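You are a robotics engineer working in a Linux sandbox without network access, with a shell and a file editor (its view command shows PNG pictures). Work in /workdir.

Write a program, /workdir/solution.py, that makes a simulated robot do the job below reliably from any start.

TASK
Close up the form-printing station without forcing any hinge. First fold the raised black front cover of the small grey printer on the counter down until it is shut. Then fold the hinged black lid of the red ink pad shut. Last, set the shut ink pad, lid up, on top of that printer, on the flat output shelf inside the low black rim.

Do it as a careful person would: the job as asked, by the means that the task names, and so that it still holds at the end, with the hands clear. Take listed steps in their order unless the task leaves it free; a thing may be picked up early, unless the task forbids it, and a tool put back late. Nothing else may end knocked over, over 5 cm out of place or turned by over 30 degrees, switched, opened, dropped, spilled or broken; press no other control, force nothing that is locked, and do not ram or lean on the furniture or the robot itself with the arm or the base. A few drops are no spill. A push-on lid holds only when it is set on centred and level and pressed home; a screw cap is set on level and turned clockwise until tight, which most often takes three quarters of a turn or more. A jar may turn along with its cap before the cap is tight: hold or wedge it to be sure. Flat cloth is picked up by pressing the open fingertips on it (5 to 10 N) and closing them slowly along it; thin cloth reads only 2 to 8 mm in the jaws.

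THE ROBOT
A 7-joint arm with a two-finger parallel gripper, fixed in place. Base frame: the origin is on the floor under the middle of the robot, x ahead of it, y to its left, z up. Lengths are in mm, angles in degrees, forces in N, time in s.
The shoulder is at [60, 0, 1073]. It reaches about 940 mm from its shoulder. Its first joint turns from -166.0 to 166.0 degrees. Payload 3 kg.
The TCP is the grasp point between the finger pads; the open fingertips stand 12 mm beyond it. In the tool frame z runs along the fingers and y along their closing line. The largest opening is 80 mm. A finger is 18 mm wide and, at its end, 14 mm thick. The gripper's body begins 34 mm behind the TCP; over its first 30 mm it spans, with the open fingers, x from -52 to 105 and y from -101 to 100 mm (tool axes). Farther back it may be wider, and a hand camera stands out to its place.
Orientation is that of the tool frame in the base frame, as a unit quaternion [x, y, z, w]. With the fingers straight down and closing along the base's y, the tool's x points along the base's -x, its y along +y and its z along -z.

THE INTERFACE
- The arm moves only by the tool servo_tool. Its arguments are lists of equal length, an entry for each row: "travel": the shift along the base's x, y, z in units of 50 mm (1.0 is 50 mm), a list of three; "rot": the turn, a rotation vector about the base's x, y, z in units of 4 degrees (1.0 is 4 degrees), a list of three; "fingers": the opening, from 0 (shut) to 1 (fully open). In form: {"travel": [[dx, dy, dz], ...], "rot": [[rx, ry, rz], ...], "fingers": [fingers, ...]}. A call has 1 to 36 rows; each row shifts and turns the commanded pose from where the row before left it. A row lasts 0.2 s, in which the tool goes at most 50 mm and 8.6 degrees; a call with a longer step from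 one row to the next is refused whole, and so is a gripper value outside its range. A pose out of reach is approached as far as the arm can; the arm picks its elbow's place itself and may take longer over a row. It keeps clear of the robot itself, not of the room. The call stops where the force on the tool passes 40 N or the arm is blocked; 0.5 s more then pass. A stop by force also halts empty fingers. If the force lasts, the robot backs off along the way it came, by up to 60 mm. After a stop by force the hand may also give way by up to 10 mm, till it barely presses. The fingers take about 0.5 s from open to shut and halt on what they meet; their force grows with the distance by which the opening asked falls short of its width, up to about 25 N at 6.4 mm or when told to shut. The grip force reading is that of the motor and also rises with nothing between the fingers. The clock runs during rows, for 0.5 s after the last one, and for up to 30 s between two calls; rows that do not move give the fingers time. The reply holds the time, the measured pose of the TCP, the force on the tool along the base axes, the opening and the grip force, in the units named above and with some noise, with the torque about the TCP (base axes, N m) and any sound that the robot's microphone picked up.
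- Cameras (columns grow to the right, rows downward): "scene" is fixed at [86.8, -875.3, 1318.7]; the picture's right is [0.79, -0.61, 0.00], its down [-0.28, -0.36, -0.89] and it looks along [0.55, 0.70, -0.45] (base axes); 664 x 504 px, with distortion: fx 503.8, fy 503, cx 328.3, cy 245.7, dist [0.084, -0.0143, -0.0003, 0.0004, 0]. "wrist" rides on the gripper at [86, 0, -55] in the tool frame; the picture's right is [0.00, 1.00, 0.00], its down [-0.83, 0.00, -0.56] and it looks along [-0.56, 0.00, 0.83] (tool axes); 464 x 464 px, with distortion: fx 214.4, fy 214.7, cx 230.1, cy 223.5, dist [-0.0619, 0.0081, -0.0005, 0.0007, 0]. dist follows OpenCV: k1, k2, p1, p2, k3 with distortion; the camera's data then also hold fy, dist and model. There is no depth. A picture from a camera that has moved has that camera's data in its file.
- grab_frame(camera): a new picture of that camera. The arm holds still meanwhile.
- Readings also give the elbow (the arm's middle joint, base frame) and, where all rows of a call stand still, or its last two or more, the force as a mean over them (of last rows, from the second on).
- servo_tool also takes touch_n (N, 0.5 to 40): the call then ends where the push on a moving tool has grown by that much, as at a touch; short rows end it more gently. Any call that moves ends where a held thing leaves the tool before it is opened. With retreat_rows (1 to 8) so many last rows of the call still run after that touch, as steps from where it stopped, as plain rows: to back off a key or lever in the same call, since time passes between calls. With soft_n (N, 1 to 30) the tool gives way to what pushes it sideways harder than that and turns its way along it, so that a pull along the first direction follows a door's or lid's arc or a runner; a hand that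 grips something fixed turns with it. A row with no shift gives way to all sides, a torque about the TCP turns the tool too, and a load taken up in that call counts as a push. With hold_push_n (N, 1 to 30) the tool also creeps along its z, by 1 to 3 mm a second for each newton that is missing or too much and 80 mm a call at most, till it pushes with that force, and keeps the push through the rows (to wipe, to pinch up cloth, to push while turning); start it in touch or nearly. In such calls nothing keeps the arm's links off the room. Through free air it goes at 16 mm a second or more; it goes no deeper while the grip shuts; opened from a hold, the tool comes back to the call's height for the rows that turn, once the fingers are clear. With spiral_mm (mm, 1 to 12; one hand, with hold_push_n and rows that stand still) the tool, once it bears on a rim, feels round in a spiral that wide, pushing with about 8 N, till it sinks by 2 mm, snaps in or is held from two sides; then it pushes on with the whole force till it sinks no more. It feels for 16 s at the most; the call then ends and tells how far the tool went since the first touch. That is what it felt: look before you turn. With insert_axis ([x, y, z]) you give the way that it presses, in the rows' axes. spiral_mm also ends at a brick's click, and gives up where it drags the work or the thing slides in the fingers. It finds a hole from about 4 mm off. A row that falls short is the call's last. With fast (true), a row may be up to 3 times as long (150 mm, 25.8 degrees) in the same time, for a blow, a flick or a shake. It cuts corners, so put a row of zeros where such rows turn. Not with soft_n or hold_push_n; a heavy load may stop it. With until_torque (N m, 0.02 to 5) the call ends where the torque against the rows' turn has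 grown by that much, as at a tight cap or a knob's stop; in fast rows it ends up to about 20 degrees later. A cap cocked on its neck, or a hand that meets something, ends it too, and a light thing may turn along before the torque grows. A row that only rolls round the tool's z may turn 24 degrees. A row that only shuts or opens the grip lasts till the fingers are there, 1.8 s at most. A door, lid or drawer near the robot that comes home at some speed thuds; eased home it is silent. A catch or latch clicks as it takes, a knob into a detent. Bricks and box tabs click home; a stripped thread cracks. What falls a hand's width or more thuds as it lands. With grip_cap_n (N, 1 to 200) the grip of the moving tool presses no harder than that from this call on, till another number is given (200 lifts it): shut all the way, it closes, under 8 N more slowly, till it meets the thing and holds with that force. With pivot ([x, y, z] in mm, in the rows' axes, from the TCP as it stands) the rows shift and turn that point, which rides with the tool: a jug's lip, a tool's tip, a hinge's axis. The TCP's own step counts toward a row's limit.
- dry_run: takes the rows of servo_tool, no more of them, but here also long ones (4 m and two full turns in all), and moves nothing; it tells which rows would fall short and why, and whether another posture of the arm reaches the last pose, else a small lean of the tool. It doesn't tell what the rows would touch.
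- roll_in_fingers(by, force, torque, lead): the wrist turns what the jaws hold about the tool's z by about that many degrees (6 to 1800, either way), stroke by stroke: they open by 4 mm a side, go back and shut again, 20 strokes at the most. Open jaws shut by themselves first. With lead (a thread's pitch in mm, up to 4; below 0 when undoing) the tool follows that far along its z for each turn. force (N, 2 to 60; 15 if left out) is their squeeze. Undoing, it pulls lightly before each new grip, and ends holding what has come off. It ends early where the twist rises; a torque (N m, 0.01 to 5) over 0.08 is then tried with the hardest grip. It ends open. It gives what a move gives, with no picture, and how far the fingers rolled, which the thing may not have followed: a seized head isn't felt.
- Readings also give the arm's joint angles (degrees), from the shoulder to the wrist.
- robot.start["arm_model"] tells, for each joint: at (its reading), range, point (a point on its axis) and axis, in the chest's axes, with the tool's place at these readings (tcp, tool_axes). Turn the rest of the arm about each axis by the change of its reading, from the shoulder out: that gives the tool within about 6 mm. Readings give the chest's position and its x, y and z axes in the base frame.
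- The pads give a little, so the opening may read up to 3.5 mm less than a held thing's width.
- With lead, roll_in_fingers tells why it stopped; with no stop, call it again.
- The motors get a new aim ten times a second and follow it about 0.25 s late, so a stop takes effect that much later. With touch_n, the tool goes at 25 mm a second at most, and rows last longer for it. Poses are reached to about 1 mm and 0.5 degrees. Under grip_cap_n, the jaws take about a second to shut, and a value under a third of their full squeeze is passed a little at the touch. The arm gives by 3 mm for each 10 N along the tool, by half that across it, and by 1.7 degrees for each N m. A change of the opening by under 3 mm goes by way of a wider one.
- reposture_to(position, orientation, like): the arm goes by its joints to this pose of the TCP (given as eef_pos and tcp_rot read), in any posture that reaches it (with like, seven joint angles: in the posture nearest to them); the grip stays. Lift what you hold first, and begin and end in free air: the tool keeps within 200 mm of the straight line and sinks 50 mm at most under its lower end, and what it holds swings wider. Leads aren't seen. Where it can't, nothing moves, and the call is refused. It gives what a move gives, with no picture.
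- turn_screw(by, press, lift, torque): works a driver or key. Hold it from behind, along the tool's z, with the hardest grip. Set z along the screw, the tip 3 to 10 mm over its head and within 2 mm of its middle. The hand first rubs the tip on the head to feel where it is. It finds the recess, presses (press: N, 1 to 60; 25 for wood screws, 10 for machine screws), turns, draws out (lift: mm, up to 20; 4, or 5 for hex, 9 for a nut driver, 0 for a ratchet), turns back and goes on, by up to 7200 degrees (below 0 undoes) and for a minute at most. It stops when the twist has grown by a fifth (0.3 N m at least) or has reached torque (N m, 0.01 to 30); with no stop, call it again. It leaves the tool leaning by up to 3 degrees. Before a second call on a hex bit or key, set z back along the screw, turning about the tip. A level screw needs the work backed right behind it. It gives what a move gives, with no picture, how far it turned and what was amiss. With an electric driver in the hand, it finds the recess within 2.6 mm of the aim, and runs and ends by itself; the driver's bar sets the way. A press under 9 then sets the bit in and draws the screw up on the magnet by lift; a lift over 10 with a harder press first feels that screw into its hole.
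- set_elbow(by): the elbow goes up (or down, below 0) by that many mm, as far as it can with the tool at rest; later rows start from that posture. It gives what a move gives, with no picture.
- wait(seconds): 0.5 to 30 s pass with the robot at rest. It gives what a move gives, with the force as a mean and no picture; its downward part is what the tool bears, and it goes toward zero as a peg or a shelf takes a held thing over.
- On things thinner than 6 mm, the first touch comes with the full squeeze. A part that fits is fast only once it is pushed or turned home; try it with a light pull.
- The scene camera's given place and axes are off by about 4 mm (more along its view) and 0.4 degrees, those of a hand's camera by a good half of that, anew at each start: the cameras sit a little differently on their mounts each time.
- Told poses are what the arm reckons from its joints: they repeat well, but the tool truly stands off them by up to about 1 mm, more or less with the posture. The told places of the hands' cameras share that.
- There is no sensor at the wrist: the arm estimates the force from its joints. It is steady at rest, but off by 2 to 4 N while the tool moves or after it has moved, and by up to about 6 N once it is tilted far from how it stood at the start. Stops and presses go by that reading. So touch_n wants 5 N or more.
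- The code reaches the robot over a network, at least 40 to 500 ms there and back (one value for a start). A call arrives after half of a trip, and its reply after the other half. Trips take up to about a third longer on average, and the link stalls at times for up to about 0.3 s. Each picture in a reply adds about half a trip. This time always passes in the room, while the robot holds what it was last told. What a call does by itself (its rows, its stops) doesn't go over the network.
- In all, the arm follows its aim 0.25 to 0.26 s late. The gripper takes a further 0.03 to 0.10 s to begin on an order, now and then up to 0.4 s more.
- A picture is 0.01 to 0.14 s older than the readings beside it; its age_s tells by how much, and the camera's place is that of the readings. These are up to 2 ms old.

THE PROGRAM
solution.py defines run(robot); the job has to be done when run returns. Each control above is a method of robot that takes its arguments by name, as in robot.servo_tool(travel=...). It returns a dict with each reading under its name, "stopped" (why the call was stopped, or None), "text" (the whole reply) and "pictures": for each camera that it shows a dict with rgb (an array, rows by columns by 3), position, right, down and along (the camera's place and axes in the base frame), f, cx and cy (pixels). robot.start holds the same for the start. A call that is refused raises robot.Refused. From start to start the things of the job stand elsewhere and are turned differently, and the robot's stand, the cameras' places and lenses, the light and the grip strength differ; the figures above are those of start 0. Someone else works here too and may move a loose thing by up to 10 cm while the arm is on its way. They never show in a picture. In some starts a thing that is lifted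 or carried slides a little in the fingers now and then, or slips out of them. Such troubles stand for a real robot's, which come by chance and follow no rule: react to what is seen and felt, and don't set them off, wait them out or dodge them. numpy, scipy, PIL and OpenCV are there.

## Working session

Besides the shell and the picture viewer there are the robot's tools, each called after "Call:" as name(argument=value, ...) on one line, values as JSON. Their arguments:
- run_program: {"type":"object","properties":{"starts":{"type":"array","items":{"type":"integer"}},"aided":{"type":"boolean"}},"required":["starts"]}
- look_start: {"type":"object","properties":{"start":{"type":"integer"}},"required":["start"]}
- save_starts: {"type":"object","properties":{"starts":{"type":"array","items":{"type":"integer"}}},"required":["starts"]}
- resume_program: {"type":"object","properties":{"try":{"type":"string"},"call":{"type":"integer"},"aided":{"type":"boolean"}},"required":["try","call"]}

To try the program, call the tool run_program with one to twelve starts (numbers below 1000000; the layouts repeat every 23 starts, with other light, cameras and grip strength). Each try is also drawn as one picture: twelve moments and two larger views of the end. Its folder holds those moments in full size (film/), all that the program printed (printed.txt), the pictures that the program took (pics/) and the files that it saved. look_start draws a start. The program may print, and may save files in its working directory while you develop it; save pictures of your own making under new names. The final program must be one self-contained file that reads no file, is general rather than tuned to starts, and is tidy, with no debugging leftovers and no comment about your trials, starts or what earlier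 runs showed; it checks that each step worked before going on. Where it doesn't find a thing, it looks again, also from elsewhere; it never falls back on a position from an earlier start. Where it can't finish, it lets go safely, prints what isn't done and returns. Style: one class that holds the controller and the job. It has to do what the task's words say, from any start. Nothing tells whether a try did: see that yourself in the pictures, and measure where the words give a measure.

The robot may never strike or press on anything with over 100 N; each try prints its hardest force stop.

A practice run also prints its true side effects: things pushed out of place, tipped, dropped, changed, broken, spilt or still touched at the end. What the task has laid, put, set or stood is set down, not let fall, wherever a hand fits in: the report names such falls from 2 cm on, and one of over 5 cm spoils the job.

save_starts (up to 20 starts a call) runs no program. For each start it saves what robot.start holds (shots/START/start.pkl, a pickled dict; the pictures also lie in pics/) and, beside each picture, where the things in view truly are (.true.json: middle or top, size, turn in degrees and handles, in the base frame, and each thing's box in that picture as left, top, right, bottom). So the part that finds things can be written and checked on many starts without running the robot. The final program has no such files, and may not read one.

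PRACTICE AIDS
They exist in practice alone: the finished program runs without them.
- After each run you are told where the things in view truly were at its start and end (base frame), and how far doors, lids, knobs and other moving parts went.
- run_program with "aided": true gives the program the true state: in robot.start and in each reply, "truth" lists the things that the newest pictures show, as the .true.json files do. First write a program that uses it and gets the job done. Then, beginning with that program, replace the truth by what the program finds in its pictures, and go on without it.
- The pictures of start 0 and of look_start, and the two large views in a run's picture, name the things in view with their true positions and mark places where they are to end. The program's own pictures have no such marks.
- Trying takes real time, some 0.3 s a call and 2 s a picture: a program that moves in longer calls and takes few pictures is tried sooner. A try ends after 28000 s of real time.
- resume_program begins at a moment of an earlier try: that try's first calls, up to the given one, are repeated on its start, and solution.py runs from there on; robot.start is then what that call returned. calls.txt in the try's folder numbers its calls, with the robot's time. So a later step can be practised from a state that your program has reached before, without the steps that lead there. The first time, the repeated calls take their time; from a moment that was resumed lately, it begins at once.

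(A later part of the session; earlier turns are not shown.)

Call:
run_program(starts=[426,427,428,429,430,431,432,433,434,435,436,446])

```text
start 426: the program ran to its end; ended at 144 s after 49 calls; force stops 0; side effects: none; picture: runs/047_start426/film.png
truly, at the start (base frame, mm): printer cover middle [752.0, 270.0, 937.0], turned to 80.0 degrees (shut 0.0, open 135.0); ink pad lid middle [708.0, 104.0, 802.0], turned to 105.1 degrees (shut 0.0, open 178.0); ink pad middle [656.0, 103.0, 766.0], turned -89.0 degrees; printer output shelf top [750.0, 460.0, 931.0], turned -90.0 degrees; fish skin crisp middle [569.0, -72.0, 784.0], turned -144.0 degrees; fish skin crisp middle [577.0, -64.0, 781.0], turned -137.0 degrees; fish skin crisp middle [605.0, -59.0, 793.0], turned 162.0 degrees; fish skin crisp middle [625.0, -20.0, 798.0], turned -153.0 degrees; fish skin crisp middle [605.0, -31.0, 781.0], turned -141.0 degrees; fish skin crisp middle [628.0, -41.0, 789.0], turned -172.0 degrees; fish skin crisp middle [639.0, -54.0, 797.0], turned -148.0 degrees; fish skin crisp middle [608.0, -74.0, 784.0], turned 178.0 degrees; fish skin crisp middle [607.0, -39.0, 774.0], turned -169.0 degrees; fish skin crisp middle [656.0, -35.0, 802.0], turned -172.0 degrees; fish skin crisp middle [643.0, -19.0, 790.0], turned -162.0 degrees; fish skin crisp middle [656.0, -4.0, 797.0], turned -155.0 degrees
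truly, at the end (base frame, mm): printer cover middle [752.0, 298.0, 871.0], turned to -0.0 degrees (shut 0.0, open 135.0); ink pad lid middle [753.0, 451.0, 945.0], turned to -0.0 degrees (shut 0.0, open 178.0); ink pad middle [753.0, 451.0, 937.0], turned 0.0 degrees; printer output shelf top [750.0, 460.0, 931.0], turned -90.0 degrees; form printer middle [763.0, 361.0, 857.0], turned -90.0 degrees; print key middle [930.0, 480.0, 932.0], slid to -0.0 (shut 0.0, open 2.0); form printer plug middle [994.0, 565.0, 1060.0], turned -90.0 degrees; paper guide middle [674.0, 243.0, 813.0], slid to 0.0 (shut 0.0, open 34.0); printer power switch middle [586.0, 235.0, 789.0], turned to -12.0 degrees (shut -12.0, open 12.0); form printer cord middle [969.0, 562.0, 859.0]; wad of forms middle [869.0, 37.0, 1014.0], turned -90.0 degrees; top sheet of the pile middle [877.0, 36.0, 1030.0], its own corners [[765.0, 171.0, 1005.0], [757.0, -90.0, 1056.0], [988.0, -98.0, 1058.0], [997.0, 166.0, 1027.0]], 100% lying open; wad of forms middle [886.0, 37.0, 999.0], turned -90.0 degrees
truly, parts that move: printer cover turns from 0 (shut) to 135 (open) degrees: 80 at the start, -0 to 80 on the way, -0 at the end; ink pad lid turns from 0 (shut) to 178 (open) degrees: 105.1 at the start, -0 to 105.1 on the way, -0 at the end; paper guide slides from 0 (shut) to 34 (open) mm: 0 at the start, 0 to 0 on the way, 0 at the end; printer power switch turns from -12 (shut) to 12 (open) degrees: -12 at the start, -12 to -12 on the way, -12 at the end; print key slides from 0 (shut) to 2 (open) mm: -0 at the start, -0 to -0 on the way, -0 at the end
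Done: the cover and the ink pad are shut, and the pad lies on the output shelf.
The pad left the fingers on the way and looks alike either way up: check that its lid is on top.

start 427: the program ran to its end; ended at 187 s after 61 calls; force stops 0; side effects: none; picture: runs/047_start427/film.png
truly, at the start (base frame, mm): printer cover middle [752.0, 170.0, 937.0], turned to 80.0 degrees (shut 0.0, open 135.0); ink pad lid middle [650.0, -29.0, 802.0], turned to 105.1 degrees (shut 0.0, open 178.0); ink pad middle [640.0, 22.0, 766.0], turned -169.0 degrees; printer output shelf top [750.0, 360.0, 931.0], turned -90.0 degrees; fish skin crisp middle [569.0, -172.0, 784.0], turned -144.0 degrees; fish skin crisp middle [605.0, -159.0, 793.0], turned 162.0 degrees; fish skin crisp middle [577.0, -164.0, 781.0], turned -137.0 degrees; wrapped sweet middle [595.0, -269.0, 788.0], turned -132.0 degrees; fish skin crisp middle [641.0, -194.0, 799.0], turned 166.0 degrees; fish skin crisp middle [625.0, -120.0, 798.0], turned -153.0 degrees; fish skin crisp middle [608.0, -174.0, 784.0], turned 178.0 degrees; wrapped sweet middle [582.0, -281.0, 779.0], turned -172.0 degrees; fish skin crisp middle [639.0, -154.0, 797.0], turned -148.0 degrees
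truly, at the end (base frame, mm): printer cover middle [752.0, 198.0, 871.0], turned to -0.0 degrees (shut 0.0, open 135.0); ink pad lid middle [749.0, 350.0, 945.0], turned to -0.0 degrees (shut 0.0, open 178.0); ink pad middle [749.0, 350.0, 937.0], turned 0.0 degrees; printer output shelf top [750.0, 360.0, 931.0], turned -90.0 degrees; form printer middle [763.0, 261.0, 857.0], turned -90.0 degrees; paper guide middle [674.0, 143.0, 813.0], slid to 0.0 (shut 0.0, open 34.0); printer power switch middle [586.0, 135.0, 789.0], turned to -12.0 degrees (shut -12.0, open 12.0); print key middle [930.0, 380.0, 932.0], slid to -0.0 (shut 0.0, open 2.0); copy key middle [310.0, 620.0, 986.0], slid to -0.0 (shut 0.0, open 2.0); form printer plug middle [994.0, 465.0, 1060.0], turned -90.0 degrees
truly, parts that move: printer cover turns from 0 (shut) to 135 (open) degrees: 80 at the start, -0 to 80 on the way, -0 at the end; ink pad lid turns from 0 (shut) to 178 (open) degrees: 105.1 at the start, -0 to 105.1 on the way, -0 at the end; paper guide slides from 0 (shut) to 34 (open) mm: 0 at the start, 0 to 0 on the way, 0 at the end; printer power switch turns from -12 (shut) to 12 (open) degrees: -12 at the start, -12 to -12 on the way, -12 at the end; print key slides from 0 (shut) to 2 (open) mm: -0 at the start, -0 to -0 on the way, -0 at the end; copy key slides from 0 (shut) to 2 (open) mm: -0 at the start, -0 to -0 on the way, -0 at the end
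Done: the cover and the ink pad are shut, and the pad lies on the output shelf.

start 428: the program ran to its end; ended at 162 s after 50 calls; force stops 0; side effects: none; picture: runs/047_start428/film.png
truly, at the start (base frame, mm): printer cover middle [341.0, 722.0, 937.0], turned to 80.0 degrees (shut 0.0, open 135.0); ink pad lid middle [349.0, 523.0, 802.0], turned to 105.1 degrees (shut 0.0, open 178.0); ink pad middle [397.0, 540.0, 766.0], turned 110.0 degrees; printer output shelf top [205.0, 856.0, 931.0], turned -45.0 degrees; printer power switch middle [248.0, 581.0, 789.0], turned to -12.0 degrees (shut -12.0, open 12.0)
truly, at the end (base frame, mm): printer cover middle [320.0, 743.0, 871.0], turned to -0.0 degrees (shut 0.0, open 135.0); ink pad lid middle [177.0, 814.0, 945.0], turned to -0.0 degrees (shut 0.0, open 178.0); ink pad middle [177.0, 814.0, 937.0], turned 45.0 degrees; printer output shelf top [205.0, 856.0, 931.0], turned -45.0 degrees; form printer middle [284.0, 795.0, 857.0], turned -45.0 degrees; paper guide middle [305.0, 648.0, 813.0], slid to 0.0 (shut 0.0, open 34.0); printer power switch middle [248.0, 581.0, 789.0], turned to -12.0 degrees (shut -12.0, open 12.0); print key middle [318.0, 997.0, 932.0], slid to -0.0 (shut 0.0, open 2.0); copy key middle [-290.0, 728.0, 986.0], slid to -0.0 (shut 0.0, open 2.0); form printer plug middle [303.0, 1102.0, 1060.0], turned -45.0 degrees; copier lid middle [-209.0, 1036.0, 1005.0], turned to -0.0 degrees (shut 0.0, open 80.0); form printer cord middle [288.0, 1082.0, 859.0]
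truly, parts that move: printer cover turns from 0 (shut) to 135 (open) degrees: 80 at the start, -0 to 80 on the way, -0 at the end; ink pad lid turns from 0 (shut) to 178 (open) degrees: 105.1 at the start, -0 to 105.1 on the way, -0 at the end; printer power switch turns from -12 (shut) to 12 (open) degrees: -12 at the start, -12 to -12 on the way, -12 at the end; paper guide slides from 0 (shut) to 34 (open) mm: 0 at the start, 0 to 0 on the way, 0 at the end; print key slides from 0 (shut) to 2 (open) mm: -0 at the start, -0 to -0 on the way, -0 at the end; copier lid turns from 0 (shut) to 80 (open) degrees: -0 at the start, -0 to -0 on the way, -0 at the end; copy key slides from 0 (shut) to 2 (open) mm: -0 at the start, -0 to -0 on the way, -0 at the end
Done: the cover and the ink pad are shut, and the pad lies on the output shelf.

start 429: the program ran to its end; ended at 177 s after 50 calls; force stops 0; side effects: none; picture: runs/047_start429/film.png
truly, at the start (base frame, mm): printer cover middle [341.0, 722.0, 937.0], turned to 80.0 degrees (shut 0.0, open 135.0); ink pad lid middle [378.0, 531.0, 802.0], turned to 105.1 degrees (shut 0.0, open 178.0); ink pad middle [423.0, 556.0, 766.0], turned 119.0 degrees; printer output shelf top [205.0, 856.0, 931.0], turned -45.0 degrees
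truly, at the end (base frame, mm): printer cover middle [320.0, 743.0, 871.0], turned to -0.0 degrees (shut 0.0, open 135.0); ink pad lid middle [177.0, 816.0, 945.0], turned to -0.0 degrees (shut 0.0, open 178.0); ink pad middle [177.0, 816.0, 937.0], turned 45.0 degrees; printer output shelf top [205.0, 856.0, 931.0], turned -45.0 degrees; form printer middle [284.0, 795.0, 857.0], turned -45.0 degrees; paper guide middle [305.0, 648.0, 813.0], slid to 0.0 (shut 0.0, open 34.0); printer power switch middle [248.0, 581.0, 789.0], turned to -12.0 degrees (shut -12.0, open 12.0); print key middle [318.0, 997.0, 932.0], slid to -0.0 (shut 0.0, open 2.0); copy key middle [-290.0, 728.0, 986.0], slid to -0.0 (shut 0.0, open 2.0); form printer plug middle [303.0, 1102.0, 1060.0], turned -45.0 degrees; copier lid middle [-209.0, 1036.0, 1005.0], turned to -0.0 degrees (shut 0.0, open 80.0); form printer cord middle [288.0, 1082.0, 859.0]
truly, parts that move: printer cover turns from 0 (shut) to 135 (open) degrees: 80 at the start, -0 to 80 on the way, -0 at the end; ink pad lid turns from 0 (shut) to 178 (open) degrees: 105.1 at the start, -0 to 105.1 on the way, -0 at the end; paper guide slides from 0 (shut) to 34 (open) mm: 0 at the start, 0 to 0 on the way, 0 at the end; printer power switch turns from -12 (shut) to 12 (open) degrees: -12 at the start, -12 to -12 on the way, -12 at the end; print key slides from 0 (shut) to 2 (open) mm: -0 at the start, -0 to -0 on the way, -0 at the end; copier lid turns from 0 (shut) to 80 (open) degrees: -0 at the start, -0 to -0 on the way, -0 at the end; copy key slides from 0 (shut) to 2 (open) mm: -0 at the start, -0 to -0 on the way, -0 at the end
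Done: the cover and the ink pad are shut, and the pad lies on the output shelf.

start 430: the program ran to its end; ended at 213 s after 76 calls; force stops 0; side effects: none; picture: runs/047_start430/film.png
truly, at the start (base frame, mm): printer cover middle [411.0, 722.0, 937.0], turned to 80.0 degrees (shut 0.0, open 135.0); ink pad lid middle [433.0, 497.0, 802.0], turned to 105.1 degrees (shut 0.0, open 178.0); ink pad middle [464.0, 539.0, 766.0], turned 143.0 degrees; printer output shelf top [276.0, 856.0, 931.0], turned -45.0 degrees; copy key middle [-219.0, 728.0, 986.0], slid to -0.0 (shut 0.0, open 2.0)
truly, at the end (base frame, mm): printer cover middle [391.0, 743.0, 871.0], turned to -0.0 degrees (shut 0.0, open 135.0); ink pad lid middle [264.0, 833.0, 945.0], turned to -0.0 degrees (shut 0.0, open 178.0); ink pad middle [264.0, 833.0, 937.0], turned 45.0 degrees; printer output shelf top [276.0, 856.0, 931.0], turned -45.0 degrees; form printer middle [355.0, 795.0, 857.0], turned -45.0 degrees; paper guide middle [376.0, 648.0, 813.0], slid to 0.0 (shut 0.0, open 34.0); printer power switch middle [319.0, 581.0, 789.0], turned to -12.0 degrees (shut -12.0, open 12.0); print key middle [389.0, 997.0, 932.0], slid to -0.0 (shut 0.0, open 2.0); copy key middle [-219.0, 728.0, 986.0], slid to -0.0 (shut 0.0, open 2.0); form printer plug middle [374.0, 1102.0, 1060.0], turned -45.0 degrees
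truly, parts that move: printer cover turns from 0 (shut) to 135 (open) degrees: 80 at the start, -0 to 80 on the way, -0 at the end; ink pad lid turns from 0 (shut) to 178 (open) degrees: 105.1 at the start, -0 to 105.1 on the way, -0 at the end; copy key slides from 0 (shut) to 2 (open) mm: -0 at the start, -0 to -0 on the way, -0 at the end; paper guide slides from 0 (shut) to 34 (open) mm: 0 at the start, 0 to 0 on the way, 0 at the end; printer power switch turns from -12 (shut) to 12 (open) degrees: -12 at the start, -12 to -12 on the way, -12 at the end; print key slides from 0 (shut) to 2 (open) mm: -0 at the start, -0 to -0 on the way, -0 at the end
Done: the cover and the ink pad are shut, and the pad lies on the output shelf.

start 431: the program ran to its end; ended at 171 s after 52 calls; force stops 0; side effects: none; picture: runs/047_start431/film.png
truly, at the start (base frame, mm): printer cover middle [320.0, -752.0, 937.0], turned to 80.0 degrees (shut 0.0, open 135.0); ink pad lid middle [175.0, -676.0, 802.0], turned to 105.1 degrees (shut 0.0, open 178.0); ink pad middle [176.0, -624.0, 766.0], turned 179.0 degrees; printer output shelf top [510.0, -750.0, 931.0], turned 180.0 degrees
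truly, at the end (base frame, mm): printer cover middle [348.0, -752.0, 871.0], turned to -0.0 degrees (shut 0.0, open 135.0); ink pad lid middle [502.0, -751.0, 945.0], turned to -0.0 degrees (shut 0.0, open 178.0); ink pad middle [502.0, -751.0, 937.0], turned -90.0 degrees; printer output shelf top [510.0, -750.0, 931.0], turned 180.0 degrees; form printer middle [411.0, -763.0, 857.0], turned 180.0 degrees; paper guide middle [292.0, -674.0, 813.0], slid to 0.0 (shut 0.0, open 34.0); printer power switch middle [285.0, -586.0, 789.0], turned to -12.0 degrees (shut -12.0, open 12.0); print key middle [530.0, -930.0, 932.0], slid to -0.0 (shut 0.0, open 2.0); copy key middle [770.0, -310.0, 986.0], slid to -0.0 (shut 0.0, open 2.0); form printer plug middle [615.0, -994.0, 1060.0], turned 180.0 degrees
truly, parts that move: printer cover turns from 0 (shut) to 135 (open) degrees: 80 at the start, -0 to 80 on the way, -0 at the end; ink pad lid turns from 0 (shut) to 178 (open) degrees: 105.1 at the start, -0 to 105.1 on the way, -0 at the end; paper guide slides from 0 (shut) to 34 (open) mm: 0 at the start, 0 to 0 on the way, 0 at the end; printer power switch turns from -12 (shut) to 12 (open) degrees: -12 at the start, -12 to -12 on the way, -12 at the end; print key slides from 0 (shut) to 2 (open) mm: -0 at the start, -0 to -0 on the way, -0 at the end; copy key slides from 0 (shut) to 2 (open) mm: -0 at the start, -0 to -0 on the way, -0 at the end; copier lid turns from 0 (shut) to 80 (open) degrees: -0 at the start, -0 to -0 on the way, -0 at the end
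Done: the cover and the ink pad are shut, and the pad lies on the output shelf.

start 432: the program ran to its end; ended at 188 s after 60 calls; force stops 0; side effects: none; picture: runs/047_start432/film.png
truly, at the start (base frame, mm): printer cover middle [340.0, 722.0, 937.0], turned to 80.0 degrees (shut 0.0, open 135.0); ink pad lid middle [354.0, 584.0, 802.0], turned to 105.1 degrees (shut 0.0, open 178.0); ink pad middle [387.0, 545.0, 766.0], turned 40.0 degrees; printer output shelf top [205.0, 856.0, 931.0], turned -45.0 degrees; copy key middle [-290.0, 728.0, 986.0], slid to -0.0 (shut 0.0, open 2.0)
truly, at the end (base frame, mm): printer cover middle [320.0, 743.0, 871.0], turned to -0.0 degrees (shut 0.0, open 135.0); ink pad lid middle [210.0, 849.0, 945.0], turned to -0.0 degrees (shut 0.0, open 178.0); ink pad middle [210.0, 849.0, 937.0], turned 45.0 degrees; printer output shelf top [205.0, 856.0, 931.0], turned -45.0 degrees; form printer middle [284.0, 795.0, 857.0], turned -45.0 degrees; paper guide middle [305.0, 648.0, 813.0], slid to 0.0 (shut 0.0, open 34.0); print key middle [318.0, 997.0, 932.0], slid to -0.0 (shut 0.0, open 2.0); printer power switch middle [248.0, 581.0, 789.0], turned to -12.0 degrees (shut -12.0, open 12.0); copy key middle [-290.0, 728.0, 986.0], slid to -0.0 (shut 0.0, open 2.0); form printer plug middle [303.0, 1103.0, 1060.0], turned -45.0 degrees; copier lid middle [-209.0, 1035.0, 1005.0], turned to -0.0 degrees (shut 0.0, open 80.0); form printer cord middle [287.0, 1082.0, 859.0]
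truly, parts that move: printer cover turns from 0 (shut) to 135 (open) degrees: 80 at the start, -0 to 80 on the way, -0 at the end; ink pad lid turns from 0 (shut) to 178 (open) degrees: 105.1 at the start, -0 to 105.1 on the way, -0 at the end; copy key slides from 0 (shut) to 2 (open) mm: -0 at the start, -0 to -0 on the way, -0 at the end; paper guide slides from 0 (shut) to 34 (open) mm: 0 at the start, 0 to 0 on the way, 0 at the end; printer power switch turns from -12 (shut) to 12 (open) degrees: -12 at the start, -12 to -12 on the way, -12 at the end; print key slides from 0 (shut) to 2 (open) mm: -0 at the start, -0 to -0 on the way, -0 at the end; copier lid turns from 0 (shut) to 80 (open) degrees: -0 at the start, -0 to -0 on the way, -0 at the end
Done: the cover and the ink pad are shut, and the pad lies on the output shelf.

start 433: the program ran to its end; ended at 249 s after 82 calls; force stops 0; side effects: none; picture: runs/047_start433/film.png
truly, at the start (base frame, mm): printer cover middle [341.0, 722.0, 937.0], turned to 80.0 degrees (shut 0.0, open 135.0); ink pad lid middle [394.0, 513.0, 802.0], turned to 105.1 degrees (shut 0.0, open 178.0); ink pad middle [371.0, 559.0, 766.0], turned -154.0 degrees; printer output shelf top [205.0, 856.0, 931.0], turned -45.0 degrees; wrapped sweet middle [540.0, 301.0, 788.0], turned -87.0 degrees; wrapped sweet middle [564.0, 336.0, 794.0], turned -154.0 degrees; wrapped sweet middle [578.0, 307.0, 792.0], turned -57.0 degrees; fish skin crisp middle [519.0, 387.0, 799.0], turned -149.0 degrees; wrapped sweet middle [539.0, 284.0, 779.0], turned -127.0 degrees; fish skin crisp middle [453.0, 351.0, 784.0], turned -99.0 degrees; wrapped sweet middle [558.0, 304.0, 783.0], turned -99.0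 degrees; fish skin crisp middle [469.0, 386.0, 793.0], turned -153.0 degrees; wrapped sweet middle [553.0, 368.0, 792.0], turned -140.0 degrees; wrapped sweet middle [552.0, 334.0, 783.0], turned -149.0 degrees; fish skin crisp middle [541.0, 393.0, 796.0], turned -127.0 degrees; fish skin crisp middle [507.0, 421.0, 803.0], turned -108.0 degrees
truly, at the end (base frame, mm): printer cover middle [320.0, 743.0, 871.0], turned to -0.0 degrees (shut 0.0, open 135.0); ink pad lid middle [212.0, 851.0, 945.0], turned to -0.0 degrees (shut 0.0, open 178.0); ink pad middle [212.0, 851.0, 937.0], turned 45.0 degrees; printer output shelf top [205.0, 856.0, 931.0], turned -45.0 degrees; form printer middle [284.0, 795.0, 857.0], turned -45.0 degrees; paper guide middle [305.0, 648.0, 813.0], slid to 0.0 (shut 0.0, open 34.0); printer power switch middle [248.0, 581.0, 789.0], turned to -12.0 degrees (shut -12.0, open 12.0); print key middle [318.0, 997.0, 932.0], slid to -0.0 (shut 0.0, open 2.0); copy key middle [-290.0, 728.0, 986.0], slid to -0.0 (shut 0.0, open 2.0); form printer plug middle [303.0, 1102.0, 1060.0], turned -45.0 degrees
truly, parts that move: printer cover turns from 0 (shut) to 135 (open) degrees: 80 at the start, -0 to 80 on the way, -0 at the end; ink pad lid turns from 0 (shut) to 178 (open) degrees: 105.1 at the start, -0 to 106.3 on the way, -0 at the end; paper guide slides from 0 (shut) to 34 (open) mm: 0 at the start, 0 to 0 on the way, 0 at the end; printer power switch turns from -12 (shut) to 12 (open) degrees: -12 at the start, -12 to -12 on the way, -12 at the end; print key slides from 0 (shut) to 2 (open) mm: -0 at the start, -0 to -0 on the way, -0 at the end; copy key slides from 0 (shut) to 2 (open) mm: -0 at the start, -0 to -0 on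 the way, -0 at the end
Done: the cover and the ink pad are shut, and the pad lies on the output shelf.

start 434: the program ran to its end; ended at 197 s after 61 calls; force stops 0; side effects: none; picture: runs/047_start434/film.png
truly, at the start (base frame, mm): printer cover middle [340.0, 722.0, 937.0], turned to 80.0 degrees (shut 0.0, open 135.0); ink pad lid middle [354.0, 575.0, 802.0], turned to 105.0 degrees (shut 0.0, open 178.0); ink pad middle [370.0, 526.0, 766.0], turned 18.0 degrees; printer output shelf top [205.0, 856.0, 931.0], turned -45.0 degrees; fish skin crisp middle [453.0, 351.0, 784.0], turned -99.0 degrees; fish skin crisp middle [453.0, 363.0, 781.0], turned -92.0 degrees; fish skin crisp middle [469.0, 386.0, 793.0], turned -153.0 degrees; wrapped sweet middle [540.0, 301.0, 788.0], turned -87.0 degrees; fish skin crisp middle [483.0, 378.0, 784.0], turned -137.0 degrees; wrapped sweet middle [539.0, 284.0, 779.0], turned -127.0 degrees; fish skin crisp middle [456.0, 428.0, 798.0], turned -108.0 degrees; fish skin crisp middle [519.0, 387.0, 799.0], turned -149.0 degrees; fish skin crisp middle [450.0, 406.0, 781.0], turned -96.0 degrees; fish skin crisp middle [490.0, 414.0, 797.0], turned -103.0 degrees; fish skin crisp middle [493.0, 400.0, 789.0], turned -143.0 degrees; fish skin crisp middle [473.0, 416.0, 789.0], turned -127.0 degrees
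truly, at the end (base frame, mm): printer cover middle [320.0, 743.0, 871.0], turned to -0.0 degrees (shut 0.0, open 135.0); ink pad lid middle [210.0, 849.0, 945.0], turned to -0.0 degrees (shut 0.0, open 178.0); ink pad middle [210.0, 849.0, 937.0], turned 45.0 degrees; printer output shelf top [205.0, 856.0, 931.0], turned -45.0 degrees; form printer middle [284.0, 795.0, 857.0], turned -45.0 degrees; paper guide middle [305.0, 648.0, 813.0], slid to 0.0 (shut 0.0, open 34.0); print key middle [318.0, 997.0, 932.0], slid to -0.0 (shut 0.0, open 2.0); printer power switch middle [248.0, 581.0, 789.0], turned to -12.0 degrees (shut -12.0, open 12.0); form printer plug middle [303.0, 1103.0, 1060.0], turned -45.0 degrees; copier lid middle [-209.0, 1035.0, 1005.0], turned to -0.0 degrees (shut 0.0, open 80.0); form printer cord middle [287.0, 1082.0, 859.0]
truly, parts that move: printer cover turns from 0 (shut) to 135 (open) degrees: 80 at the start, -0 to 80 on the way, -0 at the end; ink pad lid turns from 0 (shut) to 178 (open) degrees: 105 at the start, -0 to 105 on the way, -0 at the end; paper guide slides from 0 (shut) to 34 (open) mm: 0 at the start, 0 to 0 on the way, 0 at the end; print key slides from 0 (shut) to 2 (open) mm: -0 at the start, -0 to -0 on the way, -0 at the end; printer power switch turns from -12 (shut) to 12 (open) degrees: -12 at the start, -12 to -12 on the way, -12 at the end; copier lid turns from 0 (shut) to 80 (open) degrees: -0 at the start, -0 to -0 on the way, -0 at the end
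Done: the cover and the ink pad are shut, and the pad lies on the output shelf.

start 435: the program ran to its end; ended at 149 s after 40 calls; force stops 0; side effects: none; picture: runs/047_start435/film.png
truly, at the start (base frame, mm): printer cover middle [802.0, 270.0, 937.0], turned to 80.0 degrees (shut 0.0, open 135.0); ink pad lid middle [620.0, 120.0, 802.0], turned to 105.1 degrees (shut 0.0, open 178.0); ink pad middle [672.0, 120.0, 766.0], turned 90.0 degrees; printer output shelf top [800.0, 460.0, 931.0], turned -90.0 degrees
truly, at the end (base frame, mm): printer cover middle [802.0, 298.0, 871.0], turned to -0.0 degrees (shut 0.0, open 135.0); ink pad lid middle [751.0, 451.0, 945.0], turned to -0.0 degrees (shut 0.0, open 178.0); ink pad middle [751.0, 451.0, 937.0], turned 0.0 degrees; printer output shelf top [800.0, 460.0, 931.0], turned -90.0 degrees; form printer middle [813.0, 361.0, 857.0], turned -90.0 degrees; paper guide middle [724.0, 242.0, 813.0], slid to 0.0 (shut 0.0, open 34.0); printer power switch middle [636.0, 235.0, 789.0], turned to -12.0 degrees (shut -12.0, open 12.0); print key middle [980.0, 480.0, 932.0], slid to -0.0 (shut 0.0, open 2.0); copy key middle [360.0, 720.0, 986.0], slid to -0.0 (shut 0.0, open 2.0); form printer plug middle [1044.0, 565.0, 1060.0], turned -90.0 degrees; copier lid middle [635.0, 880.0, 1005.0], turned to -0.0 degrees (shut 0.0, open 80.0); form printer cord middle [1019.0, 561.0, 859.0]
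truly, parts that move: printer cover turns from 0 (shut) to 135 (open) degrees: 80 at the start, -0 to 80 on the way, -0 at the end; ink pad lid turns from 0 (shut) to 178 (open) degrees: 105.1 at the start, -0 to 105.1 on the way, -0 at the end; paper guide slides from 0 (shut) to 34 (open) mm: 0 at the start, 0 to 0 on the way, 0 at the end; print key slides from 0 (shut) to 2 (open) mm: -0 at the start, -0 to -0 on the way, -0 at the end; printer power switch turns from -12 (shut) to 12 (open) degrees: -12 at the start, -12 to -12 on the way, -12 at the end; copier lid turns from 0 (shut) to 80 (open) degrees: -0 at the start, -0 to -0 on the way, -0 at the end; copy key slides from 0 (shut) to 2 (open) mm: -0 at the start, -0 to -0 on the way, -0 at the end
Done: the cover and the ink pad are shut, and the pad lies on the output shelf.

start 436: the program ran to its end; ended at 225 s after 73 calls; force stops 0; side effects: none; picture: runs/047_start436/film.png
truly, at the start (base frame, mm): printer cover middle [752.0, 170.0, 937.0], turned to 80.0 degrees (shut 0.0, open 135.0); ink pad lid middle [578.0, 27.0, 802.0], turned to 105.1 degrees (shut 0.0, open 178.0); ink pad middle [627.0, 10.0, 766.0], turned 70.0 degrees; printer output shelf top [750.0, 360.0, 931.0], turned -90.0 degrees
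truly, at the end (base frame, mm): printer cover middle [752.0, 198.0, 871.0], turned to -0.0 degrees (shut 0.0, open 135.0); ink pad lid middle [702.0, 350.0, 945.0], turned to -0.0 degrees (shut 0.0, open 178.0); ink pad middle [702.0, 350.0, 937.0], turned 0.0 degrees; printer output shelf top [750.0, 360.0, 931.0], turned -90.0 degrees; form printer middle [763.0, 261.0, 857.0], turned -90.0 degrees; print key middle [930.0, 380.0, 932.0], slid to -0.0 (shut 0.0, open 2.0); form printer plug middle [994.0, 465.0, 1060.0], turned -90.0 degrees; paper guide middle [674.0, 142.0, 813.0], slid to 0.0 (shut 0.0, open 34.0); printer power switch middle [586.0, 135.0, 789.0], turned to -12.0 degrees (shut -12.0, open 12.0); form printer cord middle [969.0, 461.0, 859.0]; wad of forms middle [869.0, -64.0, 1014.0], turned -90.0 degrees; top sheet of the pile middle [877.0, -64.0, 1030.0], its own corners [[765.0, 71.0, 1005.0], [757.0, -190.0, 1056.0], [988.0, -198.0, 1058.0], [997.0, 66.0, 1027.0]], 100% lying open; wad of forms middle [886.0, -64.0, 999.0], turned -90.0 degrees
truly, parts that move: printer cover turns from 0 (shut) to 135 (open) degrees: 80 at the start, -0 to 80 on the way, -0 at the end; ink pad lid turns from 0 (shut) to 178 (open) degrees: 105.1 at the start, -0 to 105.1 on the way, -0 at the end; paper guide slides from 0 (shut) to 34 (open) mm: 0 at the start, 0 to 0 on the way, 0 at the end; printer power switch turns from -12 (shut) to 12 (open) degrees: -12 at the start, -12 to -12 on the way, -12 at the end; print key slides from 0 (shut) to 2 (open) mm: -0 at the start, -0 to -0 on the way, -0 at the end; copy key slides from 0 (shut) to 2 (open) mm: -0 at the start, -0 to -0 on the way, -0 at the end; copier lid turns from 0 (shut) to 80 (open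) degrees: -0 at the start, -0 to -0 on the way, -0 at the end
Done: the cover and the ink pad are shut, and the pad lies on the output shelf.
The pad left the fingers on the way and looks alike either way up: check that its lid is on top.

start 446: the program ran to its end; ended at 208 s after 61 calls; force stops 0; side effects: none; picture: runs/047_start446/film.png
truly, at the start (base frame, mm): printer cover middle [341.0, 722.0, 937.0], turned to 80.0 degrees (shut 0.0, open 135.0); ink pad lid middle [342.0, 550.0, 802.0], turned to 105.1 degrees (shut 0.0, open 178.0); ink pad middle [390.0, 533.0, 766.0], turned 71.0 degrees; printer output shelf top [205.0, 856.0, 931.0], turned -45.0 degrees; wrapped sweet middle [540.0, 301.0, 788.0], turned -87.0 degrees
truly, at the end (base frame, mm): printer cover middle [320.0, 743.0, 871.0], turned to -0.0 degrees (shut 0.0, open 135.0); ink pad lid middle [212.0, 849.0, 945.0], turned to -0.0 degrees (shut 0.0, open 178.0); ink pad middle [212.0, 849.0, 937.0], turned 45.0 degrees; printer output shelf top [205.0, 856.0, 931.0], turned -45.0 degrees; form printer middle [284.0, 795.0, 857.0], turned -45.0 degrees; paper guide middle [305.0, 648.0, 813.0], slid to 0.0 (shut 0.0, open 34.0); printer power switch middle [248.0, 581.0, 789.0], turned to -12.0 degrees (shut -12.0, open 12.0); print key middle [318.0, 997.0, 932.0], slid to -0.0 (shut 0.0, open 2.0); copy key middle [-290.0, 728.0, 986.0], slid to -0.0 (shut 0.0, open 2.0); form printer plug middle [303.0, 1102.0, 1060.0], turned -45.0 degrees
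truly, parts that move: printer cover turns from 0 (shut) to 135 (open) degrees: 80 at the start, -0 to 80 on the way, -0 at the end; ink pad lid turns from 0 (shut) to 178 (open) degrees: 105.1 at the start, -0 to 105.1 on the way, -0 at the end; copy key slides from 0 (shut) to 2 (open) mm: -0 at the start, -0 to -0 on the way, -0 at the end; paper guide slides from 0 (shut) to 34 (open) mm: 0 at the start, 0 to 0 on the way, 0 at the end; printer power switch turns from -12 (shut) to 12 (open) degrees: -12 at the start, -12 to -12 on the way, -12 at the end; print key slides from 0 (shut) to 2 (open) mm: -0 at the start, -0 to -0 on the way, -0 at the end
Done: the cover and the ink pad are shut, and the pad lies on the output shelf.
```

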